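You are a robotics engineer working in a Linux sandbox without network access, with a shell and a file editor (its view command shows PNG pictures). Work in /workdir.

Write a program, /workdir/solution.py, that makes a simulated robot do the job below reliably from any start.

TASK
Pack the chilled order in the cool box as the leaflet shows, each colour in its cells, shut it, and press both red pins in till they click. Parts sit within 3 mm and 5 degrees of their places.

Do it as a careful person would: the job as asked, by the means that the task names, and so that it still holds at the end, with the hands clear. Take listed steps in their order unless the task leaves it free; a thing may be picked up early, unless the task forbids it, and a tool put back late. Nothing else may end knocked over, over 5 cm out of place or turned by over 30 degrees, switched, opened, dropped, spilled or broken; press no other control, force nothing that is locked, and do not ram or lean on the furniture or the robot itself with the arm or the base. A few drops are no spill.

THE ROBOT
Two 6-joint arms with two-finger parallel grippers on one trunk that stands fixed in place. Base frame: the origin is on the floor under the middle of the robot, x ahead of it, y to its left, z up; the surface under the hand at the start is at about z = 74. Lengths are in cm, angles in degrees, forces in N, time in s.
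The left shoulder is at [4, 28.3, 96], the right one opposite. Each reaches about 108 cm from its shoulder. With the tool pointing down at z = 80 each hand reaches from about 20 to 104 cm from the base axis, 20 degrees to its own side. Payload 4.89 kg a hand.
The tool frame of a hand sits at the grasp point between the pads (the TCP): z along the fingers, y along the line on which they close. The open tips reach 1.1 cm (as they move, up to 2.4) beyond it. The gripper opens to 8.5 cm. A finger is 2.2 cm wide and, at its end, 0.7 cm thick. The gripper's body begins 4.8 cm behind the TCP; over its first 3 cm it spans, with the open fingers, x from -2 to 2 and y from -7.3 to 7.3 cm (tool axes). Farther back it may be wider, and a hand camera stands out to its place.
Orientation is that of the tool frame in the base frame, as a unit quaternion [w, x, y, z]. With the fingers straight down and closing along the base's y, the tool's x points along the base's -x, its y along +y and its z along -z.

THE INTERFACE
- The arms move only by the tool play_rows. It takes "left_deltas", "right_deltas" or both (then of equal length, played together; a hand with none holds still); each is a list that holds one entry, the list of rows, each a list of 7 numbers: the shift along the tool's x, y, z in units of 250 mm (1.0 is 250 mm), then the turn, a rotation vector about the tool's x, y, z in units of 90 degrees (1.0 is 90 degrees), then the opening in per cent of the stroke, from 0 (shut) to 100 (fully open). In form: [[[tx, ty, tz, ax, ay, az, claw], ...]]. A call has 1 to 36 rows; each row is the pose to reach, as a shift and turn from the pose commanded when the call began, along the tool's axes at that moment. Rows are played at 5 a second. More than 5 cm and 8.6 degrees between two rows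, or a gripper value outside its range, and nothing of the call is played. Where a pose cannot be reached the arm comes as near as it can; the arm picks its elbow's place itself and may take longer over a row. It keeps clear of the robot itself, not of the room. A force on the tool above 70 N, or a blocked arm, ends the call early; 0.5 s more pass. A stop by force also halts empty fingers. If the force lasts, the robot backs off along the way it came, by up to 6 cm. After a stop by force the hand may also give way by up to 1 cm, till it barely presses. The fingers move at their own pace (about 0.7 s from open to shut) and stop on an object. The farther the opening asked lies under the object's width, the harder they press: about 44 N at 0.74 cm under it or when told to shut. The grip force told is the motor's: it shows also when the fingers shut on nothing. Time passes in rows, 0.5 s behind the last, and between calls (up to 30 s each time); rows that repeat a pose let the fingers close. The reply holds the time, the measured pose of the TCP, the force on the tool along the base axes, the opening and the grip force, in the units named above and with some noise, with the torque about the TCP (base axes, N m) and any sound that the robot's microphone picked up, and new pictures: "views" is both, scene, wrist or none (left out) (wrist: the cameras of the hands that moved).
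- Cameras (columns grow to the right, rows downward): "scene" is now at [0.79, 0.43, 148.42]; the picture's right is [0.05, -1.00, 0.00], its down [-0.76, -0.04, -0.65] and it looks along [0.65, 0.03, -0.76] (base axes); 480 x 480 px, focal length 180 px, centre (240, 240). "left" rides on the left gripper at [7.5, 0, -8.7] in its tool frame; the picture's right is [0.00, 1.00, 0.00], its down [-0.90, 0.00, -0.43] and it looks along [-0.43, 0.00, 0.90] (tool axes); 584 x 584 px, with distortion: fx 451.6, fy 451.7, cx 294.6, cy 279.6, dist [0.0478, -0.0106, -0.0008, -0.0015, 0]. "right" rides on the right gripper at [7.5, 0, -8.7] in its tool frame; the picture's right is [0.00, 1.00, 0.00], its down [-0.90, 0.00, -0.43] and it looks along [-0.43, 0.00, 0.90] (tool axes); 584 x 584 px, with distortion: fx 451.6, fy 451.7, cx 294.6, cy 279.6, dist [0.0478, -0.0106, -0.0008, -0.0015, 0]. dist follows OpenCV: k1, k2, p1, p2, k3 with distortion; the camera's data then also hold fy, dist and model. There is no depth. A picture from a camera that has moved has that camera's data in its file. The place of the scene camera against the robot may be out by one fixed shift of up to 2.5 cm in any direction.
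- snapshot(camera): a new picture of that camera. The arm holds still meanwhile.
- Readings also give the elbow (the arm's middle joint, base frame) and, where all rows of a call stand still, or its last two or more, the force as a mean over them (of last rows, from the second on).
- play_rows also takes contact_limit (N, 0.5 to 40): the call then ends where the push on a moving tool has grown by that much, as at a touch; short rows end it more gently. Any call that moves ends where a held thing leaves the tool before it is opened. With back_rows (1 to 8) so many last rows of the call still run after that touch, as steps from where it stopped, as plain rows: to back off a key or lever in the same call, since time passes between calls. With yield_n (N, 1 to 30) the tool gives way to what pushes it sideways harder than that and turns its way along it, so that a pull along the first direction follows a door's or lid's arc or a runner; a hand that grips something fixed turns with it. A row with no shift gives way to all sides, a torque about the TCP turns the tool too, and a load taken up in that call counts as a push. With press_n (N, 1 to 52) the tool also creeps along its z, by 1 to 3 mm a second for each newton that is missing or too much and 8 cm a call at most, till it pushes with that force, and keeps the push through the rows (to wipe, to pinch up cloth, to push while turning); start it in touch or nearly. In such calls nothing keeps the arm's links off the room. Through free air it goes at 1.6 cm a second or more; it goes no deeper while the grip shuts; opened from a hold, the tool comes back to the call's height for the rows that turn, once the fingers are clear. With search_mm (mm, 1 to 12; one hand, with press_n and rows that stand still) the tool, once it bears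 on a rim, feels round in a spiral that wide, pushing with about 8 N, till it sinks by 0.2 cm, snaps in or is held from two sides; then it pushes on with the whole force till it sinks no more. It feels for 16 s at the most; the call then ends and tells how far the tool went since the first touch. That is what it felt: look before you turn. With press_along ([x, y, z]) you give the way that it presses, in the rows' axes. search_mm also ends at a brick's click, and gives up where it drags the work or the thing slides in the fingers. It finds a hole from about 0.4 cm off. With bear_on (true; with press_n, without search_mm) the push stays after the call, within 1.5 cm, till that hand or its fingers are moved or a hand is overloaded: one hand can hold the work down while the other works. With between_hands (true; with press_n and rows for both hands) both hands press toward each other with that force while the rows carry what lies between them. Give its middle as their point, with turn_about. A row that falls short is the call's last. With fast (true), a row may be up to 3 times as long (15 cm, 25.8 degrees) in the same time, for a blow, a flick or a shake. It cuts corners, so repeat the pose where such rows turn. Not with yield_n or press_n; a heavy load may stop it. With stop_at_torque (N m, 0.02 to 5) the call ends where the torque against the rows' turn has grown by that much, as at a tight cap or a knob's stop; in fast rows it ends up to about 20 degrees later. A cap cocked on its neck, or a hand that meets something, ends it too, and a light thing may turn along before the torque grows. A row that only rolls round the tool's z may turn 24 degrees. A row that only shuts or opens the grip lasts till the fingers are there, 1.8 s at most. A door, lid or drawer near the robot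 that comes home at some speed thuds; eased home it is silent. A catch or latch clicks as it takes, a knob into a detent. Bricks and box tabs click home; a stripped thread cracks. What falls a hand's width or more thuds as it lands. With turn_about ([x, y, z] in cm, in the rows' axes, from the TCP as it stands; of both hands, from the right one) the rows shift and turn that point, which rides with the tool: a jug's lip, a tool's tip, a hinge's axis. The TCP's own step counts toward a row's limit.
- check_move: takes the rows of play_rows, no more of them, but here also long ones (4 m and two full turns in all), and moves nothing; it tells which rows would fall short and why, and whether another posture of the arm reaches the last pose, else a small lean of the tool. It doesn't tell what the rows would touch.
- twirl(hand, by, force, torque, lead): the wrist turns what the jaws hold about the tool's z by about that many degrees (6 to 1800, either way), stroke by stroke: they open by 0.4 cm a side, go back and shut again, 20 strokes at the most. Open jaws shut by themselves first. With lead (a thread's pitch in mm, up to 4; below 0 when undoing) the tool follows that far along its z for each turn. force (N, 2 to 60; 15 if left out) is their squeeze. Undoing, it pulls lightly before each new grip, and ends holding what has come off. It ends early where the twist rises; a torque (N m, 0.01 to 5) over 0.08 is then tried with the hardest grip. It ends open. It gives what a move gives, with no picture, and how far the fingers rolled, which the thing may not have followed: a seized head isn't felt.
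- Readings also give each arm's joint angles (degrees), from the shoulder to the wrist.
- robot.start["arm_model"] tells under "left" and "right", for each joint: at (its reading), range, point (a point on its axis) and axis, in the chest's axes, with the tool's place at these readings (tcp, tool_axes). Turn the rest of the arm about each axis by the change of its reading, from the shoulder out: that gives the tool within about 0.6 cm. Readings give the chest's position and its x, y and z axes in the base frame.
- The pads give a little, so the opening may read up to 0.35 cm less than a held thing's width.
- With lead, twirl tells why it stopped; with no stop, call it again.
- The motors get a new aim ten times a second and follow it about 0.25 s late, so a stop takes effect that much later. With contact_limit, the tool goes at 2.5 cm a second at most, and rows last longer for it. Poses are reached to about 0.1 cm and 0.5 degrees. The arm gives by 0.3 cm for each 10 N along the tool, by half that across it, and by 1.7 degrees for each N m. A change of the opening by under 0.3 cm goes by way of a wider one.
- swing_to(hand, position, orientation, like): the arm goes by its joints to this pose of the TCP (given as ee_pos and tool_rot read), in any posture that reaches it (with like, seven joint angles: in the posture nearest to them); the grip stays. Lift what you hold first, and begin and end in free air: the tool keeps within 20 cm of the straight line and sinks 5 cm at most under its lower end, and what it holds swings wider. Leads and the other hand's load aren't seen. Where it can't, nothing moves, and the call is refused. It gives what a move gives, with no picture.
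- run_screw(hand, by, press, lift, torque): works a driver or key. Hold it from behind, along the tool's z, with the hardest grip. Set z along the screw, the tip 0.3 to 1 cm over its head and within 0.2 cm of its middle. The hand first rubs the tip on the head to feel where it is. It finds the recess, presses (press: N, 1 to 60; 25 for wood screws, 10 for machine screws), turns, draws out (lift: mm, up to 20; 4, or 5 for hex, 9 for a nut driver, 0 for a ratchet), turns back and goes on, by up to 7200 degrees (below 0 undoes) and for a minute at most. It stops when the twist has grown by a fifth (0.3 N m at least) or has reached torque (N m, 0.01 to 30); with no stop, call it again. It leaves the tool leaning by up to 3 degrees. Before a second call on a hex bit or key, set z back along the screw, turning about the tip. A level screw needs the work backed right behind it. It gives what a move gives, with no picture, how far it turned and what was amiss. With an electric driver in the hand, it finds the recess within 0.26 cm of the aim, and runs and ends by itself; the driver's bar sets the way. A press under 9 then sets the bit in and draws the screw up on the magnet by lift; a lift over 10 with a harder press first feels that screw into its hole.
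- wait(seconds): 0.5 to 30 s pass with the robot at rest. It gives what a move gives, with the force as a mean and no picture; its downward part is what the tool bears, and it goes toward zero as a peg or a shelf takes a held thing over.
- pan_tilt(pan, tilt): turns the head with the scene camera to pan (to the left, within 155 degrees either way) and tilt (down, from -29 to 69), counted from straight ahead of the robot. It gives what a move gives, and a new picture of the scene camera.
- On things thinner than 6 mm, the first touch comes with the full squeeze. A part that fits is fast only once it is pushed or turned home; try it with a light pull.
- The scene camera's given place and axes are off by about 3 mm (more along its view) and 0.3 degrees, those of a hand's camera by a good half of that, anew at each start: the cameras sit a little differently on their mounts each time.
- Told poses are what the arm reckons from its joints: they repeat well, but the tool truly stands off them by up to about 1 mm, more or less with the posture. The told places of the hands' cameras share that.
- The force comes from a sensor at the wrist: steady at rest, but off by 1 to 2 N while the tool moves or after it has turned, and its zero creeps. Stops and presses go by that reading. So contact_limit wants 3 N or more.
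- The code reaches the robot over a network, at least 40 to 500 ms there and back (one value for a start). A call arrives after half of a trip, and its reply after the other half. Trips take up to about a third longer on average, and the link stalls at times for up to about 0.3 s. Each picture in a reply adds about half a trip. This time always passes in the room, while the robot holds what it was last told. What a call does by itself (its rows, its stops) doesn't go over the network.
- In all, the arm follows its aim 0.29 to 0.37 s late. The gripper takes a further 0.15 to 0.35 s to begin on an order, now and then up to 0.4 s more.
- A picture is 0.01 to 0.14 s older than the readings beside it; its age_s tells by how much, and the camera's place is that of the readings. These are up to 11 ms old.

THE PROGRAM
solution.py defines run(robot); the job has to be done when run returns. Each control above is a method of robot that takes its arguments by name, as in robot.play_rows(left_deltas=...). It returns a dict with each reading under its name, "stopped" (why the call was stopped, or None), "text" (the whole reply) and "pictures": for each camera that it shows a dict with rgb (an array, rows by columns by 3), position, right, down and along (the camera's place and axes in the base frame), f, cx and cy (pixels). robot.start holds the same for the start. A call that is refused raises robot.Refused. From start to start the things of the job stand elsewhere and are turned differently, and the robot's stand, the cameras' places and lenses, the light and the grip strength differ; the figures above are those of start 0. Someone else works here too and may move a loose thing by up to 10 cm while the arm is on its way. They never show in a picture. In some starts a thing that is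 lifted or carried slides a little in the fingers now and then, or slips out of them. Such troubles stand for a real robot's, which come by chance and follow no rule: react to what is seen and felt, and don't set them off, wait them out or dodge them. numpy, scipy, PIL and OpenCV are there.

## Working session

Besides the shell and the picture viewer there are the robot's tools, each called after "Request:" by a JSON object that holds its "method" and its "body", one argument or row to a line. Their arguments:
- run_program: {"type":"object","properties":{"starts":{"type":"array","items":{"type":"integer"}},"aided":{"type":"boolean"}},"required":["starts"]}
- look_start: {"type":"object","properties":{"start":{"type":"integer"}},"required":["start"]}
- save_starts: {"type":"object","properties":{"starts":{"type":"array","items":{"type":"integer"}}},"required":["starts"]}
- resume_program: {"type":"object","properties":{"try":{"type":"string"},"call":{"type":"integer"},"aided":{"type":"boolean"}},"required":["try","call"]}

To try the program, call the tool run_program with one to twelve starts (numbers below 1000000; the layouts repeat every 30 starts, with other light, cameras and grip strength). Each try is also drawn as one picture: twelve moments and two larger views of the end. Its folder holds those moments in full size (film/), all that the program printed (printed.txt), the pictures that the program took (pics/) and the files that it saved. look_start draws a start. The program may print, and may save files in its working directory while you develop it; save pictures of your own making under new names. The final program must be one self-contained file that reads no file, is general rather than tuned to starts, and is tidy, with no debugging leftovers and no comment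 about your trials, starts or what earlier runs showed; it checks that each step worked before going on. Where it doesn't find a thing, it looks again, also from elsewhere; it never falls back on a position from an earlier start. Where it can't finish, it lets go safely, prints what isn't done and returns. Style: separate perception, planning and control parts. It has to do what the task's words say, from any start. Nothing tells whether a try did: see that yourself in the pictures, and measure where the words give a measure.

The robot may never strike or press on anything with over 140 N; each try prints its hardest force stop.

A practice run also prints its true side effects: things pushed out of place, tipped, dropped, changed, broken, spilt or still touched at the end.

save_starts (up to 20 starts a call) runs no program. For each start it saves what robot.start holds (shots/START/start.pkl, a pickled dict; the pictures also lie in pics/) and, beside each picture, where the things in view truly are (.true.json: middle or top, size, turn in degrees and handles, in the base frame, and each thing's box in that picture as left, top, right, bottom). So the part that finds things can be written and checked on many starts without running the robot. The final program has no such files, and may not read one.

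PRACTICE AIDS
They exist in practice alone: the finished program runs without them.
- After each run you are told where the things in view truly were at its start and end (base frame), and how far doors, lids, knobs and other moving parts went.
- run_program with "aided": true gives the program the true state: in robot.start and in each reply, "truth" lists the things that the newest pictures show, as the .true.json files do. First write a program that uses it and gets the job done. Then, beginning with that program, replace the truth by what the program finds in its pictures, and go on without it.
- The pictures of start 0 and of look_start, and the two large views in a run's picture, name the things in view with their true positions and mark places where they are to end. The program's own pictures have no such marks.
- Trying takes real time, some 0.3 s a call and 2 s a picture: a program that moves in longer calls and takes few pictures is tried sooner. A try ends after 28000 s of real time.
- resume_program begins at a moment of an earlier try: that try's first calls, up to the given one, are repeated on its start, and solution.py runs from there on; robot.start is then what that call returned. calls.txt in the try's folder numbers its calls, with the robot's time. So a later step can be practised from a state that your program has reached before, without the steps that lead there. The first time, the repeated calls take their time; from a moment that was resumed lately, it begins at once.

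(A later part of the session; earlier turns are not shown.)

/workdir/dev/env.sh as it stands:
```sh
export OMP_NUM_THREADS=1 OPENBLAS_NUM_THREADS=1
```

```bash
cd /workdir; cat src/40_planning.py
```

```text
# ======================================================================================
# Planning: clearance, routes, viewpoints, grasps and the moves that bring a part to its place
# ======================================================================================

PARKED = {"left": np.array([-22.0, -18.0, 108.0, 90.0, 90.0, 0.0]), "right": np.array([0.0, -25.0, 112.0, 87.0, 90.0, 0.0])}
WIDE_PLAY, CLOSE_PLAY = 1.3, 0.6        # how much wider than the part the fingers are opened
STANDOFF = 3.0                          # the last stretch down to a part, or to the table, is upright
LAST_BIT = 0.3                          # a part may slide down this far into its place by itself
LEANS = np.arange(-135, 136, 7.5)       # of the hand against a part's axis, about the line on which it closes
SPINS = np.arange(0, 360, 15)
SWAY = np.sin(np.arange(18) * np.pi / 3)
MOVE_COST = 3.0                         # of one more move, against the costs of awkward holds
TAKER_BACK, GIVER_BACK = 18.0, 9.0      # how far the hands stand back before and after a hand-over
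TAKER_OPENING = 3.0


class Trouble(Exception):
    """A step that did not work out."""


@dataclass(frozen=True)
class Load:
    """A part in the fingers, with its pose in the tool frame."""
    kind: Kind
    grip: Grip
    in_hand: np.ndarray

    @property
    def skin(self):
        return apply(self.in_hand, self.kind.shape.skin)


@dataclass(frozen=True)
class Move:
    """A part is taken by one hand and brought to the target.

    That may be one of the leaflet's places, a stopover, or a pose in the air where the other hand takes it over.
    With no target the part is just laid out in the open; with no grip the shut fingers slide it to the target."""
    part: Part
    side: str
    load: Load
    target: np.ndarray | None
    place: int | None = None
    taken_over: Load | None = None
    lengthwise: bool = False    # whether the fingers come and go along their own length instead of from above

    @property
    def grasp(self):
        return self.part.pose @ inverse(self.load.in_hand)

    @property
    def delivery(self):
        return self.grasp if self.target is None else self.target @ inverse(self.load.in_hand)


def clearance(side, joints, opening, bodies, load=None, other=None):
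    """The smallest gap, up to 3 cm, between the arm (with its load) and the bodies, for each posture."""
    gaps = np.full(len(joints), -np.inf)
    possible = ~np.isnan(joints[:, 0])
    if not possible.any():
        return gaps
    tools = arm_frames(side, joints[possible])[3]
    balls = hand_balls(round(opening, 1))
    if load is not None:
        balls = np.vstack([balls, np.pad(load.skin, ((0, 0), (0, 1)))])
    links, link_radii = link_balls(side, joints[possible])
    centres = np.concatenate([apply(tools, balls[:, :3]), links], axis=1)
    radii = np.r_[balls[:, 3], link_radii]

    def gap_to(mine, theirs, their_radii):
        apart = np.linalg.norm(centres[:, mine, None] - theirs[..., None, :, :], axis=-1)
        return (apart - radii[mine, None] - their_radii).min(axis=(1, 2))

    big = np.flatnonzero(radii > 0.9)
    gap = np.minimum(3.0, gap_to(big[big < len(balls)], links[:, 10:], link_radii[10:]))
    if other is not None:
        gap = np.minimum(gap, gap_to(big, *other))
    flat, flat_radii = centres.reshape(-1, 3), np.tile(radii, len(centres))
    lows, highs = (flat - flat_radii[:, None] - 3.0).T.copy(), (flat + flat_radii[:, None] + 3.0).T.copy()
    for body in bodies:
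        low, high = body.bounds
        near = np.flatnonzero(np.all((lows < high[:, None]) & (highs > low[:, None]), axis=0))
        if len(near):
            np.minimum.at(gap, near // len(radii), body.distance(flat[near], flat_radii[near]))
    gaps[possible] = gap
    return gaps


def arm_balls(side, joints, opening=None):
    """The whole arm as balls for the other arm to keep away from, with a wide berth unless the opening is given."""
    centres, radii = link_balls(side, joints)
    hand = np.array([(0, 0, -4, 11), (0, 0, -13, 11)]) if opening is None else hand_balls(round(opening, 1))
    return np.vstack([centres, apply(arm_frames(side, joints)[3], hand[:, :3])]), np.r_[radii, hand[:, 3]]


def opposite(side):
    return "left" if side == "right" else "right"


def sweep(side, start, end):
    """Postures on the straight way in joint space, one row of motion apart."""
    tools = arm_frames(side, np.linspace(start, end, 13))[3]
    travel = np.linalg.norm(np.diff(tools[:, :3, 3], axis=0), axis=1).max() * 12
    rotation = np.degrees(Rotation.from_matrix(inverse(tools[:-1])[:, :3, :3] @ tools[1:, :3, :3]).magnitude()).max() * 12
    return np.linspace(start, end, int(max(travel / 4.4, rotation / 7.8)) + 2)[1:]


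def lifted(side, tool, rises):
    """The pose raised by each amount, and drawn in toward the shoulder as far as the arm's reach demands.

    Those that the arm cannot reach even so are left out."""
    inward = unit((shoulder(side) - tool[:3, 3]) * (1, 1, 0))
    options = np.tile(tool, (len(rises), 9, 1, 1))
    options[..., :3, 3] += np.multiply.outer(rises, UP + np.outer(np.linspace(0, 1, 9), inward))
    reachable = ~np.isnan(arm_joints(side, options)[..., 0])
    return options[np.arange(len(rises)), reachable.argmax(axis=1)][reachable.any(axis=1)]


def standoff(tool, lengthwise=False):
    """The pose from which open fingers close in on a part: as nearly straight above as their slant allows."""
    closing = tool[:3, 1]
    return tool @ shift(z=-2 * STANDOFF) if lengthwise else moved(tool, STANDOFF * unit(UP - closing[2] * closing))


def ledge(scene, side, kind, pose):
    """The offset from a strip's place to a ledge beside it, which is level with the mouth that its ends must enter."""
    x, y, _ = scene.local([pose[:3, 3]])[0]
    offset = (np.sign(x), 0.0, WALL_Z - FLOOR_Z) if kind is BROWN else (0.0, SIDES[side] * LIP_Y - y, LIP_Z - FLOOR_Z)
    return scene.station[:3, :3] @ offset


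def swaying(width, depth):
    """Poses of a strip that sways from side to side as it sinks."""
    return np.array([shift(0.0, width * s, -z) for s, z in zip(SWAY, np.linspace(0.0, depth, len(SWAY)))])


def threading(half_length):
    """Poses of a strip, from one on top of a tight mouth, that wiggle one end in and then the other."""
    corner = half_length, 0.0, 0.0
    dipped = about(corner, turn("y", 4.0))
    first_end = shift(-0.2, 0.0, 0.25) @ swaying(0.12, 0.7) @ dipped
    home = [shift(x, 0.0, -0.45) @ dipped for x in (-0.1, 0.0, 0.1)]
    other_end = shift(0.1, 0.0, -0.45) @ about(corner, turn("z", SWAY) @ turn("y", np.linspace(4.0, 0.0, len(SWAY))))
    return np.array([*first_end, *home, *other_end, shift(0.05, 0.0, -0.6), shift(0.0, 0.0, -0.8)])


def strain(joints):
    """A cost for postures near a stretched elbow, a folded wrist or the end of the hand's roll."""
    return (np.maximum(0.0, 40.0 - joints[..., 2]) / 12 + np.maximum(0.0, np.abs(joints[..., 4] - 90.0) - 45.0) / 15
            + np.abs(joints[..., 5]) / 400 + np.maximum(0.0, np.abs(joints[..., 5]) - 155.0) / 5)


@lru_cache(maxsize=None)
def grip_frames(kind):
    """The tool's poses in the part's frame for each grip, lean and spin."""
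    return np.array([grip.frame @ turn("z", SPINS) @ turn("y", LEANS)[:, None] @ POINTING_DOWN
                     @ shift(z=grip.depth - fingertip(grip.width)) for grip in kind.grips])


def pinching_frames(part):
    """Yields turns of the tool whose pads nearly face two sides of a part, each with the normal of those sides."""
    if part.kind.is_round:
        normals = (part.pose @ turn("z", np.degrees(np.arctan2(*part.pose[2, 1::-1])) + SPINS[:12]))[:, :3, 1]
    else:
        normals = {grip.width: (part.pose @ grip.frame @ turn("z", grip.spins[0]))[:3, 1] for grip in part.kind.grips}.values()
    for normal in normals:
        heading, slope = np.degrees([np.arctan2(-normal[0], normal[1]), np.arctan2(normal[2], np.hypot(*normal[:2]))])
        rolls = [slope] if part.kind.is_round else [slope, *range(-45, 46, 15)]
        for roll, lean in product(rolls, range(-60, 61, 20)):
            if max(abs(roll), abs(roll - slope)) < 46.0:
                yield turn("z", heading) @ turn("x", roll) @ turn("y", lean) @ POINTING_DOWN, normal


def pinches(part):
    """Yields ways to pinch a part wherever it offers two opposite sides: the tool's pose, the grip and its cost."""
    rows, (places, normals, _) = part.shape.edge_samples, part.shape.patches
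    points = apply(part.pose, np.vstack([rows[:, :3], rows[:, :3], places]))
    normals = np.vstack([rows[:, 6:9], rows[:, 9:12], normals]) @ part.pose[:3, :3].T
    for frame, normal in pinching_frames(part):
        (x, y, z), across = (points @ frame[:3, :3]).T, points @ normal
        sides = [s * normals @ normal > 0.97 for s in (-1, 1)]
        for station in np.linspace(x.min() - 0.5, x.max() + 0.5, int(np.ptp(x)) + 3):
            between = np.abs(x - station) < 1.05
            first, second = sorted(z[between & side].min(initial=np.inf) for side in sides)
            if not second < first + 2.0:
                continue
            for depth in (0.6, 1.1) if part.kind.is_round else (0.18, 0.5, 1.0):
                held = between & (z < second + depth)
                width, span = np.ptp(across[held]), np.ptp(y[held])
                if np.ptp(across[held & (sides[0] | sides[1])]) > width - 0.05 and span + CLOSE_PLAY < STROKE:
                    pads = frame @ shift(station, y[held].min() + span / 2, second + depth)
                    lever = np.linalg.norm((part.middle - pads[:3, 3])[:2])
                    grip = Grip(inverse(part.pose) @ pads, width, depth, skew=max(span - width, 0.0))
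                    cost = 0.4 / depth + second - first + grip.skew + lever / 5 + (angle_between(frame[:3, 2], -UP) / 35) ** 2
                    for spin in (0, 180):
                        yield pads @ shift(z=-fingertip(width)) @ turn("z", spin), grip, cost


def slides(scene, part):
    """Level offsets by which a part may slide, each with a cost that is the lower the more room the part gains."""
    skin, length = apply(part.pose, part.shape.skin), part.pose[:3, np.argmax(part.shape.high - part.shape.low)]
    headings = np.degrees(np.arctan2(length[1], length[0])) + np.arange(0, 360, 30)
    offsets = turn("z", headings)[:, None, :3, 0] * np.arange(9.0)[:, None]
    bodies = [body for body in scene.obstacles(part) if body.bounds[1][2] > skin[:, 2].min() + 0.3]
    points = skin + offsets[:, :, None]
    gaps = np.min([body.distance(points.reshape(-1, 3), far=6.0) for body in bodies], axis=0).reshape(points.shape[:3])
    jammed = np.maximum.accumulate(np.maximum(0.0, -gaps.min(axis=2)), axis=1)
    return zip(offsets[:, 4::4].reshape(-1, 3), (2 * jammed - gaps.mean(axis=2))[:, 4::4].ravel())


def strokes(part, ahead):
    """Poses from which shut fingers, going ahead, push a part or drag it by a level top; and their costs."""
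    places, normals, _ = part.shape.patches
    spots, across = apply(part.pose, places), np.cross(UP, ahead)
    centre, ground = spots.mean(axis=0), part.bounds[0][2]
    frames = np.array([turn("z", heading) @ turn("y", lean) @ turn("z", spin) @ POINTING_DOWN
                       for heading in np.degrees(np.arctan2(ahead[1], ahead[0])) + np.arange(0, 360, 45)
                       for lean in (0, 20, 40, 55) for spin in ((0, 90, 180, 270) if lean else (0,))])
    tips = apply(frames, list(product(both(1.1), both(0.7), [fingertip(0.0)])))
    frames[:, :3, 3] = -np.mean(tips, axis=1, where=tips[..., 2:] < tips[..., 2:].min(axis=1, keepdims=True) + 0.01)
    lead = np.max(tips @ ahead, axis=1) + frames[:, :3, 3] @ ahead
    level = (normals @ part.pose[2, :3] > 0.9) & (not part.kind.is_round)
    aims = [(np.tile(spot + 0.1 * UP, (len(frames), 1)), 1.0) for spot in spots[level][:8]]
    for aim in [centre, *(centre + spots[:6]) / 2]:
        aim = np.r_[aim[:2], max(aim[2] - 0.6, ground + 0.25)]
        met = spots[(np.abs((spots - aim) @ across) < 0.7) & (spots[:, 2] > aim[2] + 0.25)]
        if len(met):
            aims.append((aim - np.outer(np.max((aim - met) @ ahead) + lead + 0.6, ahead), 0.0))
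    tools = np.vstack([twist(np.pad(points, ((0, 0), (0, 3)))) @ frames for points, _ in aims])
    costs = np.concatenate([cost + np.abs((points - centre) @ across) / 2 for points, cost in aims])
    return tools, costs + angle_between(tools[:, :3, 2], -UP) / 70


def upright_rise(scene, kind, pose):
    """How far a part must go straight up from the pose before it is free."""
    return kind.entry + 1.5 if scene.at_box(pose) or kind is PIN else STANDOFF


class Holds:
    """The cost of each way (side, grip, lean, spin) in which a hand can hold the part at one pose."""

    def __init__(self, planner, part, place=None):
        self.planner, self.part, self.place = planner, part, place
        kind, scene = part.kind, planner.scene
        self.tools = part.pose @ grip_frames(kind)
        self.cost = np.full((len(SIDES), *self.tools.shape[:3]), np.inf)
        self.checked = set()
        held = part if place is None else Part(kind, moved(part.pose, LAST_BIT * UP))
        bodies = scene.obstacles(part) + [held]
        slant = angle_between(self.tools[..., :3, 2], -UP)
        sensible = (np.abs(self.tools[..., 2, 1]) < (0.2 if kind.is_round else 0.8)) & (slant < 91.0)
        if place is not None:
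            sensible &= slant < kind.lean_limit + 1
        for (s, side), (g, grip) in product(enumerate(SIDES), enumerate(kind.grips)):
            usable = sensible[g] & np.isin(SPINS, grip.spins or SPINS)
            tools = held.pose @ grip_frames(kind)[g][usable]
            gaps = planner.gaps(side, tools, grip.width + CLOSE_PLAY, bodies)
            free = gaps > 0.05
            gaps[free] = np.minimum(gaps[free], planner.gaps(side, tools[free], grip.width, bodies[:-1]))
            cost = (slant[g][usable] / 35) ** 2 + strain(arm_joints(side, tools)) + g / 4
            cost += 4 * np.maximum(0.0, 0.4 - gaps)
            cost += sum(2.0 * (np.abs(tools - tool).max(axis=(1, 2)) < 0.6) for tool in planner.spoilt)
            if not scene.at_box(part.pose):
                cost[free] += planner.gaps(side, tools[free], grip.width + WIDE_PLAY, bodies[:-1]) < 0.1
            self.cost[s, g][usable] = np.where(gaps > 0.05, cost, np.inf)

    def load(self, key, spin):
        kind = self.part.kind
        return Load(kind, kind.grips[key[1]], inverse(grip_frames(kind)[key[1:]][spin]))

    def best_spin(self, key):
        """The cheapest spin for a side, grip and lean, or None if it proves to have no way out and is struck."""
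        spin = np.argmin(self.cost[key])
        if (key, spin) not in self.checked:
            self.checked.add((key, spin))
            side, tool, load = list(SIDES)[key[0]], self.tools[key[1:]][spin], self.load(key, spin)
            if any(self.planner.way_out(side, tool, load.grip.width + CLOSE_PLAY, carried, self.part) is None
                   for carried in (load, None)):
< truncated lines 279-365 >
...es(part))[0] > 0.1)
        return wide if roomy else grip.span + CLOSE_PLAY

    def way_out(self, side, tool, opening, load=None, without=None, lengthwise=False):
        """The two corners of the way from a low pose up to where the hand can travel freely, or None."""
        if load is None:
            corner = standoff(tool, lengthwise)
        else:
            corner = moved(tool, upright_rise(self.scene, load.kind, tool @ load.in_hand) * UP)
        tops = lifted(side, corner, np.arange(0.0, 20.0))
        free = np.flatnonzero(self.gaps(side, tops, opening, self.transit_bodies(without), load) > 1.0)
        if not len(free):
            return None
        bodies = self.scene.obstacles(without)
        if min(self.gaps(side, straight(tool, corner, 0.7), opening, bodies).min(),
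               self.gaps(side, straight(corner, tops[free[0]], 1.0), opening, bodies, load).min()) < 0.05:
            return None
        return corner, tops[free[0]]

    def viewpoint(self, side, target, distance, like, avoid=()):
        """A tool pose whose camera sees the target from that distance, turned as nearly as may be like a given one.

        Lines of sight to avoid may be listed. Returns None if there is no such pose."""
        headings, leans, extra = np.array(list(product(range(-180, 180, 10), range(-20, 51, 10), (-3, 0, 5)))).T
        tools = turn("z", headings) @ turn("y", -leans) @ POINTING_DOWN
        sight = (tools @ CAMERA_MOUNT)[:, :3, :3] @ (0.0, -np.sin(np.radians(8)), np.cos(np.radians(8)))
        eyes = target - (distance + extra)[:, None] * sight
        tools[:, :3, 3] = eyes - tools[:, :3, :3] @ CAMERA_MOUNT[:3, 3]
        cost = np.degrees(Rotation.from_matrix(like[:3, :3].T @ tools[:, :3, :3]).magnitude()) / 30
        cost += np.abs(leans) / 25 + np.abs(extra) / 4 + strain(arm_joints(side, tools)) / 2
        for line in avoid:
            cost += np.maximum(0.0, 35.0 - angle_between(sight, line)) / 4
        order = np.argsort(cost)[:np.isfinite(cost).sum()]
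        screens = [body for body in self.scene.obstacles() if body.distance(np.array([target]))[0] > 0.5]
        for batch in np.array_split(order, len(order) // 20 + 1):
            for k, gap in zip(batch, self.gaps(side, tools[batch], STROKE, self.transit_bodies())):
                if gap > 1.5 and not any(body.hides(np.array([target]), eyes[k])[0] for body in screens):
                    return tools[k]
        return None

    def free_spots(self, kind, count):
        """Roomy, level places on the table for a part of the kind, the handiest first."""
        scene, radius = self.scene, min(kind.shape.radius, 9.0)
        spots = scene.spread((TABLE_X[0] + 9, 0.0), (-45.0, 45.0), 77.5, 30)
        room = np.min([body.distance(spots, far=25.0) for body in scene.obstacles()
                       if body.shape not in (TABLE, BOARD)], axis=0) - radius
        cost = np.maximum(0.0, 5.0 - room) / 2 + np.abs(spots[:, 1] + 8.0) / 25 + np.abs(spots[:, 0] - 58.0) / 15
        cost[(room < 1.0) | (np.abs(scene.off_board(spots)) < radius)] = np.inf
        chosen = []
        while len(chosen) < count and np.isfinite(cost.min()):
            chosen.append(spots[np.argmin(cost)])
            cost[np.linalg.norm(spots - chosen[-1], axis=1) < 12.0] = np.inf
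        return chosen

    def stopovers(self, kind, standing):
        """The ways, standing or lying, in which a part may be set down to be taken anew."""
        scene = self.scene
        if standing and kind in SOCKETS:
            parts = [Part(kind, scene.station @ pose) for pose in SOCKETS[kind]]
            return [part for part in parts if all(other.gap(part) > 0.3 for other in scene.parts)]
        yaws = range(0, 360, 45) if not standing else [0] if kind.is_round else range(0, 180, 45)
        poses = [kind.resting(rest, *spot[:2], yaw, scene.surface(spot))
                 for spot in self.free_spots(kind, 5 if standing else 3)
                 for rest in kind.rests if (rest is UPRIGHT) == standing for yaw in yaws]
        return [Part(kind, pose) for pose in poses
                if all(body.distance(apply(pose, kind.shape.skin) + 0.3 * UP).min() > 0.1 for body in scene.obstacles())]

    def meeting(self, side, load):
        """A pose in the air at which the other hand can take over a load by its first grip, and that hand's load."""
        kind, other, bodies = load.kind, opposite(side), self.transit_bodies()
        x, y, z, yaw, roll, spin = np.array(list(product(
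            (45, 55, 65), (-12, 0, 12), (105, 115), range(0, 360, 20), range(-90, 91, 15), kind.grips[0].spins))).T
        poses = turn("z", yaw) @ turn("x", roll)
        poses[:, :3, 3] = np.transpose([x, y, z])
        holds = grip_frames(kind)[0, np.searchsorted(LEANS, 0), np.searchsorted(SPINS, spin)]
        giver = arm_joints(side, (poses @ inverse(load.in_hand))[:, None] @ [np.eye(4), shift(z=-GIVER_BACK)])
        taker = arm_joints(other, (poses @ holds)[:, None] @ [np.eye(4), shift(z=-TAKER_BACK)])
        cost = strain(giver).sum(axis=1) + strain(taker).sum(axis=1) + np.abs(np.abs(roll) - 45) / 45 + (y * y) / 300
        wide = load.grip.width + WIDE_PLAY
        for k in np.argsort(cost)[:min(np.isfinite(cost).sum(), 300)]:
            if min(clearance(side, giver[k], wide, bodies, load, arm_balls(other, taker[k, 0], TAKER_OPENING)).min(),
                   clearance(other, taker[k], TAKER_OPENING, bodies, None, arm_balls(side, giver[k, 0], wide)).min(),
                   clearance(other, taker[k, 1:], TAKER_OPENING, [], None, arm_balls(side, giver[k, 0]))[0]) > 0.6:
                return poses[k], Load(kind, kind.grips[0], inverse(holds[k]))
        return None

    def hand_over(self, sources):
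        """A move that lifts a fallen strip by its edges and holds it out to the other hand, or None."""
        for holds in sources:
            for side, load in islice(holds.choices(), 8):
                meeting = self.meeting(side, load)
                if meeting:
                    return Move(holds.part, side, load, meeting[0], taken_over=meeting[1])
        return None

    def onward_move(self, parts):
        """The move that best brings one of the parts toward an empty place, if need be by way of stopovers, or None."""
        kind = parts[0].kind
        sources = [Holds(self, part) for part in parts]
        places = [Holds(self, Part(kind, pose), number) for number, pose in self.scene.open_places(kind).items()]
        move, cost = cheapest_chain(sources, [], places)
        stopovers = []
        for moves, standing in ((2, True), (4, False)):
            if cost > moves * MOVE_COST + 2:
                stopovers += [Holds(self, part) for part in self.stopovers(kind, standing)]
                move, cost = cheapest_chain(sources, stopovers, places)
        return self.hand_over(sources) if move is None and kind in STRIPS else move

    def snatch(self, part):
        """A move that takes a fallen part however it can be pinched, to lay it out in the open, or None."""
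        options = list(pinches(part))
        tools, bodies = np.array([tool for tool, _, _ in options]), self.scene.obstacles(part)
        openings = np.array([np.ceil(5 * (grip.span + CLOSE_PLAY)) / 5 for _, grip, _ in options])
        costs = np.tile([cost for _, _, cost in options], (len(SIDES), 1))
        for cost, side in zip(costs, SIDES):
            cost += strain(arm_joints(side, tools))
            cost += sum(2.0 * (np.abs(tools - tool).max(axis=(1, 2)) < 0.6) for tool in self.spoilt)
        order = np.argsort(costs, axis=None)[:np.isfinite(costs).sum()]
        for batch in np.array_split(order, len(order) // 400 + 1):
            hands, picks = np.unravel_index(batch, costs.shape)
            gaps = np.zeros(len(batch))
            for hand, opening in set(zip(hands, openings[picks])):
                alike = (hands == hand) & (openings[picks] == opening)
                gaps[alike] = self.gaps(list(SIDES)[hand], tools[picks[alike]], opening, bodies + [part])
            for k in np.argsort(costs[hands, picks] + 4 * np.maximum(0.0, 0.4 - gaps)):
                side, (tool, grip, _) = list(SIDES)[hands[k]], options[picks[k]]
                load = Load(part.kind, grip, inverse(tool) @ part.pose)
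                for lengthwise in (False, True) if gaps[k] > 0.05 else ():
                    way = self.way_out(side, tool, grip.span + CLOSE_PLAY, None, part, lengthwise)
                    if way:
                        passing = self.gaps(side, path(tool, *way, spacing=0.7), grip.width, bodies, load)
                        if passing.min() > min(passing[0], 0.0) - 0.6:
                            return Move(part, side, load, None, lengthwise=lengthwise)
        return None

    def shove(self, part):
        """A move that slides a fallen part toward the open with shut fingers, or None."""
        bodies, options = self.scene.obstacles(part), []
        for offset, base in sorted(slides(self.scene, part), key=lambda slide: slide[1])[:14]:
            tools, costs = strokes(part, unit(offset))
            costs += base + sum(np.abs(tools - tool)[:, :3, 3].max(axis=1) < 2.0 for tool in self.spoilt)
            for side in SIDES:
                free = self.gaps(side, tools, 0.0, bodies + [part]) > 0.05
                free[free] = self.gaps(side, moved(tools[free], offset), 0.0, bodies) > 0.05
                options += [(cost + strain(arm_joints(side, tool)), side, tool, offset)
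                            for cost, tool in zip(costs[free], tools[free])]
        for _, side, tool, offset in sorted(options, key=lambda option: option[0]):
            if (self.gaps(side, straight(tool, moved(tool, offset), 0.7), 0.0, bodies).min() > 0.05
                    and all(self.way_out(side, pose, 0.0, None, part) for pose in (tool, moved(tool, offset)))):
                return Move(part, side, Load(part.kind, None, inverse(tool) @ part.pose), moved(part.pose, offset))
        return None

    def clearing_move(self, parts):
        """A move that takes away a loose neighbour which keeps the hands from the parts, or None."""
        def apart(other):
            return min(other.distance(part.middle[None], far=30.0)[0] for part in parts)

        neighbours = sorted((other for other in self.scene.parts
                             if not other.packed and other not in parts and apart(other) < 14.0), key=apart)
        if not neighbours or Planner(self.scene.without(neighbours)).onward_move(parts) is None:
            return None
        for count, other in enumerate(neighbours, 1):
            if Planner(self.scene.without(neighbours[:count])).onward_move(parts):
                for standing in (True, False):
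                    away = [Holds(self, spot) for spot in self.stopovers(other.kind, standing) if apart(spot) > 15.0]
                    move = cheapest_chain([Holds(self, other)], [], away)[0] if away else None
                    if move:
                        return move
        return None

    def next_move(self, kind, setbacks=0):
        """The next move for a kind of part. One that is at the box but not in its place comes first.

        After setbacks with a fallen part, the rougher ways of getting at it take their turn."""
        parts = self.scene.loose(kind)
        if not parts:
            raise Trouble(f"the {kind.name} is not to be found")
        parts = [part for part in parts if self.scene.at_box(part.pose)] or parts
        fallen = [part for part in parts if part.is_fallen]
        ways = [(self.onward_move, parts), (self.clearing_move, parts), *product((self.snatch, self.shove), parts)]
        if setbacks > 2 and fallen == parts:
            ways[:0] = product([(self.shove,), (), (), (self.snatch,)][setbacks % 4], fallen)
        for way, subject in ways:
            move = way(subject)
            if move:
                return move
        raise Trouble(f"no hand can get at the {kind.name}")

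    def move_aside(self, side, load):
        """A move that sets a held part down out of the way, standing if it can be."""
        for standing in (True, False):
            parts = [Part(load.kind, spot.pose @ turn("z", spin)) for spot in self.stopovers(load.kind, standing)
                     for spin in (SPINS if load.kind.is_round else (0, 180))]
            tools = np.array([part.pose @ inverse(load.in_hand) for part in parts]).reshape(-1, 4, 4)
            cost = angle_between(tools[:, :3, 2], -UP) / 35 + strain(arm_joints(side, tools))
            cost[~(self.gaps(side, tools, load.grip.width + CLOSE_PLAY, self.scene.obstacles()) > 0.05)] = np.inf
            cost[np.abs(tools[:, 2, 1]) > 0.5] = np.inf
            for k in np.argsort(cost)[:np.isfinite(cost).sum()]:
                if self.way_out(side, tools[k], load.grip.width + CLOSE_PLAY, load):
                    return Move(parts[k], side, load, parts[k].pose)
        raise Trouble(f"there is no place to set the {load.kind.name} down")

    def over_free_spot(self, side, load):
        """A pose from which the hand can lower its load onto a free spot, turned so that it comes to lie flat."""
        opening, bodies = load.grip.span + WIDE_PLAY, self.scene.obstacles()
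        tools = np.vstack([turn("z", SPINS) @ turn("x", roll) @ turn("y", lean) @ POINTING_DOWN
                           for roll, lean in product((-20, 0, 20), range(-60, 61, 10))])
        balls = np.vstack([hand_balls(round(opening, 1)), np.pad(load.skin, ((0, 0), (0, 1)))])
        lowest = np.min(apply(tools, balls[:, :3])[..., 2] - balls[:, 3], axis=1)
        middles = apply(tools @ load.in_hand, [load.kind.shape.middle])[:, 0]
        for spot in self.free_spots(load.kind, 5):
            tools[:, :3, 3] = np.c_[spot[:2] - middles[:, :2], self.scene.surface(spot) + 0.3 - lowest]
            cost = middles[:, 2] - lowest + angle_between(tools[:, :3, 2], -UP) / 250 + strain(arm_joints(side, tools)) / 2
            for k in np.argsort(cost)[:np.isfinite(cost).sum()]:
                way = straight(tools[k], moved(tools[k], 16.0 * UP), 1.0)
                if self.gaps(side, np.array([tools[k], *way]), opening, bodies, load).min() > 0.1:
                    return way[-1]
        raise Trouble("the table has no free spot")

    def press_pose(self, pin):
        """The hand, and its pose, whose shut fingers best rest on a pin's head."""
        tools = moved(pin.pose, (PIN.shape.high[2] + fingertip(0.0)) * UP) @ turn("z", SPINS) @ POINTING_DOWN
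        choices = []
        for side in SIDES:
            gaps = self.gaps(side, moved(tools, -PIN_TRAVEL * UP), 0.0, self.scene.obstacles(pin))
            choices += [(strain(arm_joints(side, tool)) - gap, side, tool) for gap, tool in zip(gaps, tools) if gap > 0.3]
        for _, side, tool in sorted(choices, key=lambda choice: choice[0]):
            if self.way_out(side, tool, 0.0, None, pin):
                return side, tool
        raise Trouble("no hand can get at a pin")
```

```bash
cd /workdir; sed -n 276,368p src/40_planning.py; cat src/50_control.py
```

```text
            side, tool, load = list(SIDES)[key[0]], self.tools[key[1:]][spin], self.load(key, spin)
            if any(self.planner.way_out(side, tool, load.grip.width + CLOSE_PLAY, carried, self.part) is None
                   for carried in (load, None)):
                self.cost[key][spin] = np.inf
                return None
        return spin

    def move_to(self, other):
        """The cheapest move from this pose to the other one, or None if a hold had to be struck."""
        totals = self.cost.min(axis=-1) + other.cost.min(axis=-1)
        key = np.unravel_index(np.argmin(totals), totals.shape)
        spins = self.best_spin(key), other.best_spin(key)
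        if None in spins:
            return None
        load = self.load(key, spins[0])
        return Move(self.part, list(SIDES)[key[0]], load, other.tools[key[1:]][spins[1]] @ load.in_hand, other.place)

    def choices(self):
        """Yields the hands and loads that have a way out, the cheapest first."""
        while np.isfinite(self.cost.min()):
            key = np.unravel_index(np.argmin(self.cost), self.cost.shape)[:3]
            spin = self.best_spin(key)
            if spin is not None:
                self.cost[key][spin] = np.inf
                yield list(SIDES)[key[0]], self.load(key, spin)


def cheapest_chain(sources, stopovers, places):
    """The first move and the cost of the cheapest chain of moves from a source, by stopovers, to a place."""
    nodes = sources + stopovers + places
    while True:
        costs = np.array([node.cost.min(axis=-1).ravel() for node in nodes])
        links = np.array([(row + costs).min(axis=1) for row in costs]) + MOVE_COST
        links[:, :len(sources)] = links[len(nodes) - len(places):] = np.inf
        totals, previous, _ = dijkstra(links, indices=range(len(sources)), min_only=True, return_predecessors=True)
        chain = [len(nodes) - len(places) + np.argmin(totals[-len(places):])]
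        if np.isinf(totals[chain[0]]):
            return None, np.inf
        while previous[chain[0]] >= 0:
            chain.insert(0, previous[chain[0]])
        moves = list(takewhile(bool, (nodes[a].move_to(nodes[b]) for a, b in zip(chain, chain[1:]))))
        if len(moves) == len(chain) - 1:
            return moves[0], totals[chain[-1]]


class Planner:
    """Plans for one arm at a time; the other one is taken to be parked."""

    def __init__(self, scene):
        self.scene = scene
        self.spoilt = []        # tool poses at which things went wrong, and which are better not tried again

    def gaps(self, side, tools, opening, bodies, load=None):
        parked = arm_balls(opposite(side), PARKED[opposite(side)])
        return clearance(side, arm_joints(side, tools), opening, bodies, load, parked)

    def transit_bodies(self, without=None):
        return self.scene.obstacles(without) + self.scene.bodies([CLUTTER])

    def route(self, side, start, end, opening, other, load=None):
        """Tool poses that lead from one posture to another above everything on the table."""
        bodies = self.transit_bodies()
        nodes = [start, end]
        for joints in (start, end):
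            nodes += list(arm_joints(side, lifted(side, arm_frames(side, joints)[3], [-4.0, 5.0, 12.0, 20.0])))
        nodes += [np.array([pan, 10.0, 85.0, 95.0, 90.0, roll])
                  for pan in {start[0], end[0], 15.0} for roll in {start[5], end[5]}]

        def gap(postures):
            return clearance(side, postures, opening, bodies, load, other).min()

        for margin in np.minimum((1.2, 0.3), gap(np.array([start, end])) - 0.2):
            queue, settled = [(0, (0,))], set()
            while queue:
                queue.sort()
                rows, way = queue.pop(0)
                if way[-1] in settled or len(way) > 1 and gap(sweep(side, nodes[way[-2]], nodes[way[-1]])) < margin:
                    continue
                if way[-1] == 1:
                    return arm_frames(side, np.vstack([sweep(side, nodes[a], nodes[b]) for a, b in zip(way, way[1:])]))[3]
                settled.add(way[-1])
                queue += [(rows + 1 + len(sweep(side, nodes[way[-1]], nodes[k])), way + (k,))
                          for k in range(len(nodes)) if k not in settled]
        raise Trouble(f"the {side} arm has no free way")

    def opening(self, side, tool, grip, part, lengthwise=False):
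        """How far to open the fingers around a part: wide where there is room for it."""
        wide = grip.span + WIDE_PLAY
        roomy = (not self.scene.at_box(part.pose) and self.way_out(side, tool, wide, None, part, lengthwise)
                 and self.gaps(side, tool[None], wide, self.scene.obstacles(part))[0] > 0.1)
        return wide if roomy else grip.span + CLOSE_PLAY

    def way_out(self, side, tool, opening, load=None, without=None, lengthwise=False):
# ======================================================================================
# Control: one arm with its gripper and camera
# ======================================================================================

MOST_ROWS = 36
TOUCH, FIRM = 5.0, 11.0             # pushes that end a descent and that seat a part
LEVELLING, CLICK_PUSH = 14.0, 38.0  # pushes that square a strip in the fingers and that press a pin home
STUCK = 20.0                        # the pull at which a fallen part counts as caught
SEATED = 0.6                        # how much higher than reckoned a part may rest and yet be down


class Arm:
    """Moves one arm and keeps its latest readings."""

    def __init__(self, robot, side):
        self.robot, self.side = robot, side
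        self.opening = STROKE   # as asked for
        self.load = None
        self.camera = Camera()
        self.read(robot.start)

    @property
    def spread(self):
        """How far apart the fingers are, or soon will be."""
        return self.opening if self.load is None else self.load.grip.width

    def read(self, reply):
        w, x, y, z = reply[f"{self.side}_tool_rot"]
        self.tool = shift(*reply[f"{self.side}_ee_pos"])
        self.tool[:3, :3] = Rotation.from_quat([x, y, z, w]).as_matrix()
        self.joints = np.delete(reply[f"{self.side}_joint angles"], 2)
        self.force = np.array(reply[f"{self.side}_contact_force"])
        self.width = reply[f"{self.side}_grip_width"]
        self.reply = reply

    def play(self, poses, look=False, **options):
        """Plays the tool poses as rows. Returns whether a touch that was asked for ended them."""
        batches = np.array_split(poses, -(-len(poses) // MOST_ROWS))
        for batch in batches:
            steps = [step_of(inverse(self.tool) @ pose) for pose in batch]
            rows = [[*map(float, step[:3] / 25), *map(float, step[3:] / (np.pi / 2)), 100 * self.opening / STROKE]
                    for step in steps]
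            if look and batch is batches[-1]:
                options["views"] = "wrist"
            try:
                self.read(self.robot.play_rows(**{f"{self.side}_deltas": [rows]}, **options))
            except self.robot.Refused as refusal:
                raise Trouble(f"the {self.side} arm refused to move: {refusal}")
            if self.load is not None and self.width < self.load.grip.width / 2:
                name, self.load = self.load.kind.name, None
                raise Trouble(f"the {name} slipped out of the fingers")
            stopped = self.reply["stopped"]
            if stopped and ("as much as was asked" in stopped or "search_mm" in options):
                return True
            if stopped:
                raise Trouble(f"the {self.side} arm stopped: {stopped}")
        return False

    def follow(self, poses, look=False, **options):
        """Plays poses that lead through free air."""
        if self.play([*poses, *[poses[-1]] * (1 + look)], look, **options):
            raise Trouble(f"the {self.side} hand met something in its way")
        if np.linalg.norm(self.tool[:3, 3] - poses[-1][:3, 3]) > 1.0:
            raise Trouble(f"the {self.side} arm fell short")

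    def glide(self, *corners, spacing=2.0, **options):
        """Goes straight from corner to corner."""
        self.follow(path(self.tool, *corners, spacing=spacing), **options)

    def approach(self, *corners, look=False):
        """Glides in among things, ready to stop at a touch."""
        self.glide(*corners, spacing=1.0, look=look, contact_limit=FIRM)

    def feel(self, start, end, spacing, limit=TOUCH):
        """Goes slowly along a line. Returns whether the tool touched something on the way."""
        return self.play([*straight(self.tool, start), *straight(start, end, spacing)], contact_limit=limit)

    def sink(self, height, limit, spacing=0.25):
        """Goes straight down toward a height. Returns whether the tool touched something on the way."""
        return self.feel(self.tool, at_height(self.tool, height), spacing, limit)

    def set_fingers(self, opening):
        self.opening = opening
        self.play([self.tool] * 3)

    def grip(self, load):
        """Shuts the fingers on a part. If they miss it, they open again."""
        opening = self.opening
        self.set_fingers(0.0)
        if not max(load.grip.width - 0.6, load.grip.width / 2) < self.width < load.grip.span + 0.3:
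            self.set_fingers(opening)
            raise Trouble(f"the fingers did not close on the {load.kind.name}")
        self.load = load

    def release(self, opening):
        self.load = None
        self.set_fingers(opening)

    def back_off(self, distance):
        self.glide(self.tool @ shift(z=-distance))

    def view(self):
        """The picture that came with the last move, or else a new one."""
        pictures = self.reply.pop("pictures", None) or {}
        if self.side not in pictures:
            pictures = self.robot.snapshot(camera=self.side)["pictures"]
        return View(pictures[self.side], self.camera, self.tool, self.width)

    def push(self, height):
        """Presses straight down toward a height and lets up again. Returns how low the tool got and what was heard."""
        self.sink(height, CLICK_PUSH, 0.15)
        lowest, heard = self.tool[2, 3], self.reply.get("heard") or ""
        self.play(straight(self.tool, moved(self.tool, STANDOFF * UP), 1.0))
        return lowest, heard

    def sweep(self, offset, bearing):
        """Goes sideways as far as nothing resists firmly, bearing lightly on what is under the fingertips if asked to."""
        start = moved(self.tool, -0.12 * bearing * UP)
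        self.play(straight(start, moved(start, offset), 0.5), contact_limit=FIRM)

    def insert(self, tool, firmly):
        """Lowers the load into its place, feeling around for it if need be. Returns whether it went down."""
        height = tool[2, 3]
        self.feel(at_height(tool, self.tool[2, 3]), at_height(tool, height - 0.9), 0.25)
        if self.tool[2, 3] > height + SEATED:
            self.sink(height - 0.9, FIRM)
        if self.tool[2, 3] > height + SEATED:
            self.play([self.tool] * 3, press_n=FIRM, search_mm=3.0, press_along=(-UP @ self.tool[:3, :3]).tolist())
        elif firmly:
            self.sink(self.tool[2, 3] - 0.8, FIRM)
        return abs(self.tool[2, 3] - height) < SEATED

    def thread(self, tool, offset):
        """Works a strip into its place. Returns whether it went down.

        It is first pressed onto the ledge at the offset, which squares it in the fingers and tells its height."""
        in_hand, beside = self.load.in_hand, moved(tool, offset)
        self.approach(moved(beside, 1.5 * UP))
        self.sink(beside[2, 3] - 1.5, LEVELLING, 0.15)
        higher = self.tool[2, 3] - beside[2, 3] - 0.05
        if abs(higher) > 1.0:
            return False
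        home, mouth = tool[2, 3] + higher, moved(tool, (offset[2] + higher) * UP)
        way = mouth @ in_hand @ threading(self.load.kind.shape.high[0]) @ inverse(in_hand)
        self.glide(moved(self.tool, 1.2 * UP), moved(way[0], 0.6 * UP))
        self.play(way)
        if self.force[2] > LEVELLING or self.sink(mouth[2, 3] - 1.8, TOUCH, 0.15):
            return False
        self.sink(home - 0.9, FIRM)
        if self.tool[2, 3] > home + SEATED:     # it has caught where the strips cross
            self.play(self.tool @ in_hand @ swaying(0.2, 0.4) @ inverse(in_hand))
            self.sink(home - 0.9, FIRM)
        return abs(self.tool[2, 3] - home) < SEATED
```

```bash
cd /workdir; . dev/env.sh; cat dev/drop.py dev/d_strips.py dev/d_rest.py dev/resume.py dev/rec.py; cd dev; (timeout 300 python3 t_see.py real > /tmp/s1.txt 2>&1; tail -12 /tmp/s1.txt)
```

```text
# ---- dev only: let chosen parts fall, to practise the recovery
_rng=None; _plan=None; _due=[None]
def _setup(s):
    global _rng,_plan
    _rng=np.random.default_rng(int(abs(s.scene.station[0,3]*1000+s.scene.station[1,3]*77))+_SEED)
    _plan={k:list(_PLAN.get(k.name.split()[0],[])) for k,_ in LEAFLET}
def _fall(arm,W,name):
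    _log('DROP',name,_L.packer.scene.local([(W[-1]@arm.load.in_hand)[:3,3]])[0]); w=arm.load.grip.width; _due[0]=None
    if len(W)>1: arm.play(W[:-1])
    arm.load=None; arm.opening=min(w+1.5,8.5); arm.play([W[-1]]*4); raise Trouble('it was let fall')
_pick0=Packer.pick
def _pick1(s,m):
    k=m.part.kind; n=sum(p.packed for p in s.scene.parts if p.kind is k); arm=s.arms[m.side]; _due[0]=None
    due=[x for x in _plan[k] if x[0]==n]
    if not due or m.place is None: return _pick0(s,m)
    if due[0][1]=='carry': _pick0(s,m); _plan[k].remove(due[0]); _due[0]=k; return
    g=arm.glide
    def glide(*c,**kw):
        if arm.load is None: return g(*c,**kw)
        _plan[k].remove(due[0]); W=path(arm.tool,*c,spacing=1.2); _fall(arm,W[:max(2,int(np.sum(W[:,2,3]<arm.tool[2,3]+_rng.uniform(6,12))))],k.name)
    arm.glide=glide
    try: _pick0(s,m)
    finally: del arm.glide
Packer.pick=_pick1
_go0=Packer.go
def _go1(s,arm,joints,look=False):
    if arm.load is None or _due[0] is None: return _go0(s,arm,joints,look)
    o=s.arms[opposite(arm.side)]; W=s.planner.route(arm.side,arm.joints,joints,arm.spread,arm_balls(o.side,o.joints),arm.load)
    W=path(arm.tool,*W,spacing=1.0); _fall(arm,W[:max(1,int(len(W)*_rng.uniform(.08,1)))],arm.load.kind.name)
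Packer.go=_go1
_pack0=Packer.pack; MOST_MOVES=200; MOST_SETBACKS=10
def _skip(s,k):
    L=s.scene.loose(k); num=list(s.scene.open_places(k))[0]
    if not L: L=[Part(k,shift(0,0,-50))]; s.scene.parts+=L
    L[-1].place=num
def _pack1(s):
    _setup(s)
    for k,P in LEAFLET:
        for _ in range(len(P)-1-max([x[0] for x in _plan[k]],default=-1)): _skip(s,k)
        done=sum(p.packed for p in s.scene.parts if p.kind is k); _plan[k]=[(a+done,b) for a,b in _plan[k]]
    for i in range(4):
        try: _pack0(s); break
        except Trouble as e:
            k=s.scene.next_kind(); _log('GIVEUP',k.name,e); print('GIVEUP',k.name,e)
            for a in s.arms.values(): s.free_hand(a)
            _skip(s,k)
    if not _PLAN.get('pin'): raise Trouble('practice over')
Packer.pack=_pack1
_SEED=1; _PLAN={k:[(0,'carry'),(0,'lift'),(1,'carry'),(1,'carry')] for k in ('brown','yellow')}
_SEED=1; _PLAN={'ice':[(0,'carry'),(1,'carry'),(1,'lift')],'kale':[(0,'carry')],'temperature':[(0,'carry')],'carrot':[(0,'carry')],'lid':[(0,'carry'),(0,'carry')],'pin':[(0,'carry'),(0,'lift'),(1,'carry')]}
"""python3 dev/resume.py RUN CALL SCRIPT : solution.py = sol + hook + state at CALL + dev/SCRIPT.py (defines test(packer))."""
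import sys,pickle,subprocess,numpy as np
run,call,script=sys.argv[1],int(sys.argv[2]),sys.argv[3]
subprocess.run(['python3','/workdir/build.py','hook'])
recs=pickle.load(open(f'/workdir/runs/{run}/recs.pkl','rb'))
r=[r for r in recs if 'state' in r and r['call']<=call][-1]; print('state from',r['tag'],r['call'])
def plain(x):
    if isinstance(x,np.ndarray): return x.tolist()
    if isinstance(x,dict): return {k:plain(v) for k,v in x.items()}
    if isinstance(x,(list,tuple)): return [plain(v) for v in x]
    return x.item() if isinstance(x,np.generic) else x
s=open('/workdir/solution.py').read()+f'''
_STATE={plain(r['state'])!r}
def _restore(robot):
    K={{k.name:k for k,_ in LEAFLET}}; p=Packer.__new__(Packer); _L.packer=p; p.robot=robot; p.arms={{s:Arm(robot,s) for s in SIDES}}
    p.scene=Scene(np.array(_STATE['station'])); p.planner=Planner(p.scene); p.headings=cycle((40,-40,90,-90,0)); p.pressed=[]
    for n,pose,pl in _STATE['parts']:
        q=Part(K[n],np.array(pose)); q.place=pl; p.scene.parts.append(q)
    for s,a in _STATE['arms'].items():
        arm=p.arms[s]; arm.camera.correction=np.array(a['correction']); arm.camera.cast=np.array(a['cast']); arm.opening=a['opening']
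        if a['load']: k=K[a['load'][0]]; arm.load=Load(k,k.grips[a['load'][1]],np.array(a['load'][2]))
    return p
def _run(robot): test(_restore(robot))
'''+open(f'/workdir/dev/{script}.py').read()
open('/workdir/solution.py','w').write(s)
from viz import *; import pickle,json,glob
from PIL import Image
K={k.name:k for k,_ in S.LEAFLET}
class Run:
    def __init__(s,name):
        s.dir=glob.glob(f'/workdir/runs/{name}')[0]; s.recs=pickle.load(open(s.dir+'/recs.pkl','rb'))
        s.views={r['call']:r for r in s.recs if r['tag']=='view'}
        files=sorted([f for f in glob.glob(s.dir+'/pics/*.png') if 'scene' not in f and '/000_' not in f],key=lambda f:int(f.split('/')[-1].split('_')[0]))
        P={f:np.array(json.load(open(f[:-3]+'json'))['position']) for f in files}; s.files={}; s.cams={}; k=0
        for c,r in s.views.items():
            want=(r['tool']@S.CAMERA_MOUNT)[:3,3]
            while np.linalg.norm(P[files[k]]-want)>.8: k+=1
            s.files[c]=files[k][:-4]; k+=1
        s.truth={r['call']:r['truth'] for r in s.recs if r['tag']=='truth'}
    def scene(s,call):
        st=s.views[call]['state']; sc=S.Scene(st['station'])
        for n,p,pl in st['parts']:
            q=S.Part(K[n],p); q.place=pl; sc.parts.append(q)
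        return sc
    def arm(s,call): r=s.views[call]; return r['state']['arms'][r['side']]
    def load(s,call):
        l=s.arm(call)['load']
        return l and S.Load(K[l[0]],K[l[0]].grips[l[1]],l[2])
    def camera(s,side):
        if '008_' in s.dir:
            if side not in s.cams:
                s.cams[side]=c=S.Camera(); S.calibrate([s.view(k,c) for k,r in s.views.items() if r['side']==side and 'calibrate' in r['by']],s.views[max(s.views)]['state']['station'])
            return s.cams[side]
        a=s.views[max(s.views)]['state']['arms'][side]; c=S.Camera(); c.correction=a['correction']; c.cast=a['cast']; return c
    def picture(s,call):
        b=s.files[call]; p=json.load(open(b+'.json')); p['rgb']=np.array(Image.open(b+'.png').convert('RGB')); return p
    def view(s,call,cam=None):
        r=s.views[call]; return S.View(s.picture(call),cam or s.camera(r['side']),r['tool'],r['opening'])
def grid(ims,cols,name):
    h=max(i.shape[0] for i in ims); w=max(i.shape[1] for i in ims); rows=-(-len(ims)//cols); G=np.zeros((rows*h,cols*w,3),np.uint8)
    for k,i in enumerate(ims): G[k//cols*h:k//cols*h+i.shape[0],k%cols*w:k%cols*w+i.shape[1]]=i
    Image.fromarray(G).save(f'/tmp/{name}.png')
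(start5.177, brown strip, real, flip, ([-5.8, 3. , 82.6]), 37, (([-5.9, 2.9, 82.5]), 144))
(start5.197, brown strip, real, flip, ([-5.8, 3. , 82.6]), 37, (([-5.5, 3. , 82.5]), 143))
(start5.206, brown strip, real, wrong, ([-5.8, 3. , 82.6]), 36, (([-5.9, 6.3, 85. ]), 37))
(start5.247, brown strip, real, flip, ([-5.1, 2.6, 82. ]), 48, (([-5.2, 2.6, 82. ]), 132))
(start5.501, brown strip, real, off, ([-4.2, 3. , 81.8]), 56, (([-4.1, 3. , 81.3]), 65))
(start8.305, brown strip, real, flip, ([-3.8, 0.8, 81.7]), 28, (([-3.8, 0.7, 81.7]), 152))
(start8.314, brown strip, real, flip, ([-3.8, 0.8, 81.7]), 28, (([-3.9, 0.7, 81.7]), 152))
(start11.221, brown strip, real, wrong, ([-35.3, 16.6, 74.1]), 90, (([-35.7, 16.7, 75.4]), 92))
brown strip {'ok': 39, 'flip': 5, 'wrong': 2, 'off': 1} 5.4s
yellow strip {'ok': 28} 8.7s
```

```bash
cd /workdir; . dev/env.sh; cat dev/hook.py | head -70; grep -n '' runs/016_start11/log.txt | awk -F: '$1>0' | grep -E '^[0-9]+: *(19[0-9]|20[0-9]|21[0-9]|22[0-5]) ' | cut -c1-190 | head -60
```

```text
# ---- dev logging
import pickle as _pk, time as _t, traceback as _tb, sys as _sys
np.set_printoptions(precision=2,suppress=True,linewidth=200)
class _L:
    calls=0; t=0; f=None; recs=[]; packer=None; depth=0; states={}
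def _log(*a):
    if _L.f is None: _L.f=open('log.txt','w')
    print('[%d %.0f]'%(_L.calls,_L.t),*a,file=_L.f,flush=True)
class _R:
    def __init__(s,r): s._r=r; s.start=r.start; s.Refused=r.Refused
    def __getattr__(s,n):
        f=getattr(s._r,n)
        def g(**k):
            _L.calls+=1; r=f(**k); _L.t=r.get('t',_L.t) or _L.t
            for p in (r.get('pictures') or {}).values(): p['call']=_L.calls
            if r.get('truth') is not None and r.get('pictures'): _L.recs.append(dict(tag='truth',call=_L.calls,truth=r['truth']))
            extra=[l for l in r.get('text','').split('\n') if l and not l.startswith(('t:','left','right','chest','head','stopped'))]
            if extra and not getattr(_L,'keys',0): _L.keys=1; _log({a:b for a,b in r.items() if not a.startswith(('left','right','chest','head','text','pictures','truth'))})
            if n=='play_rows':
                side='left' if 'left_deltas' in k else 'right'; o={a:b for a,b in k.items() if 'deltas' not in a and a!='views'}
                if o or r['stopped'] or extra:
                    _log('   .',side[0],len(k[side+'_deltas'][0]),o,np.array(r[side+'_ee_pos']),'F',np.array(r[side+'_contact_force']),'M',np.array(r[side+'_ft_torque']),'w',r[side+'_grip_width'],r[side+'_grasp_force'],
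                         (r['stopped'] or '').replace('the force on the tool changed by as much as was asked; the commanded pose now lies on the row\'s line, as far along as the tool got','TOUCH'),*extra)
            return r
        return g
def _d(a,b):
    s=step_of(inverse(a)@b); return 'd(%.2f %.2f %.2f|%.1f %.1f %.1f)'%(*s[:3],*np.degrees(s[3:]))
def _state():
    p=_L.packer
    return dict(station=p.scene.station,parts=[(q.kind.name,q.pose,q.place) for q in p.scene.parts],
        arms={s:dict(correction=a.camera.correction,cast=a.camera.cast,opening=a.opening,
                     load=a.load and (a.load.kind.name,(*a.load.kind.grips,a.load.grip).index(a.load.grip)%len(a.load.kind.grips),a.load.in_hand)) for s,a in p.arms.items()})
_vi=View.__init__
def _vinit(s,picture,camera,tool=None,opening=STROKE):
    _vi(s,picture,camera,tool,opening); s.call=picture.get('call',0)
    if tool is not None:
        side=next(k for k,a in _L.packer.arms.items() if a.camera is camera)
        _L.recs.append(dict(tag='view',call=s.call,side=side,tool=tool,opening=opening,state=_state(),by=[f.name for f in _tb.extract_stack()[-7:-1]]))
View.__init__=_vinit
_fe=fit_edges
def fit_edges(views,body,*a,**k):
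    pose,q=_fe(views,body,*a,**k); by=_sys._getframe(1).f_code.co_name
    if by.startswith(('measure','is_','update_st')) and by!='measure_load':
        P=k.get('pivot'); P=shift(*body.middle) if P is None else P
        _log('  ',by,'q%.2f'%q,_d(P,pose@inverse(body.pose)@P))
    return pose,q
def _wrap(cls,name,fmt=None):
    f=getattr(cls,name)
    def g(s,*a,**k):
        if fmt: _log(name,fmt(s,*a,**k))
        try: return f(s,*a,**k)
        except Trouble as e:
            if not hasattr(e,'logged'): e.logged=1; _log('TROUBLE',name,e)
            raise
    setattr(cls,name,g)
def _mv(s,m):
    U=m.delivery; g=m.load.grip
    if m.target is None or g is None: return f"{m.part.kind.name} {m.side} at{s.scene.local([m.part.middle])[0]} tilt{m.part.tilt:.0f} slant{angle_between(m.grasp[:3,2],-UP):.0f} roll{np.degrees(np.arcsin(m.grasp[2,1])):.0f} "+(f"SNATCH w{g.width:.1f}+{g.skew:.1f} d{g.depth} {m.lengthwise}" if g else f"SHOVE {U[:3,3]-m.grasp[:3,3]}")
    return f"{m.part.kind.name} {m.side} at{s.scene.local([m.part.middle])[0]} tilt{m.part.tilt:.0f} grip{m.part.kind.grips.index(m.load.grip)} slant{angle_between(m.grasp[:3,2],-UP):.0f}/{angle_between(U[:3,2],-UP):.0f} -> {m.place} {s.scene.local([m.target[:3,3]])[0]}"
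def _pick(s,m):
    _L.recs.append(dict(tag='pick',call=_L.calls,state=_state())); return _mv(s,m)
_wrap(Packer,'pick',_pick); _wrap(Packer,'shove',_pick); _wrap(Packer,'place',lambda s,m:'w%.2f'%s.arms[m.side].width); _wrap(Packer,'recover',lambda s,m:s.scene.local([m])[0]); _wrap(Packer,'hand_over',lambda s,m:m.target[:3,3]); _wrap(Packer,'let_go',lambda s,m:''); _wrap(Planner,'next_move'); _wrap(Planner,'move_aside'); _wrap(Arm,'thread',lambda s,t,o:'to %s %s'%(t[:3,3],o)); _wrap(Packer,'press',lambda s,k:k.pose[:3,3]); _wrap(Packer,'prepare')
_ml=measure_load
def measure_load(view,kind,grip,in_hand,turned):
    r=_ml(view,kind,grip,in_hand,turned)
    if r is None: _log('   load NONE')
    else: A,B=view.tool@in_hand,view.tool@r; _log('   load foot',B[:3,3]-A[:3,3],'angle %.1f'%np.degrees(np.linalg.norm(step_of(inverse(A)@B)[3:])))
    return r
_wrap(Arm,'insert',lambda s,t,firmly:'to %s from %s'%(t[:3,3],s.tool[:3,3]))
_up=update_parts
```

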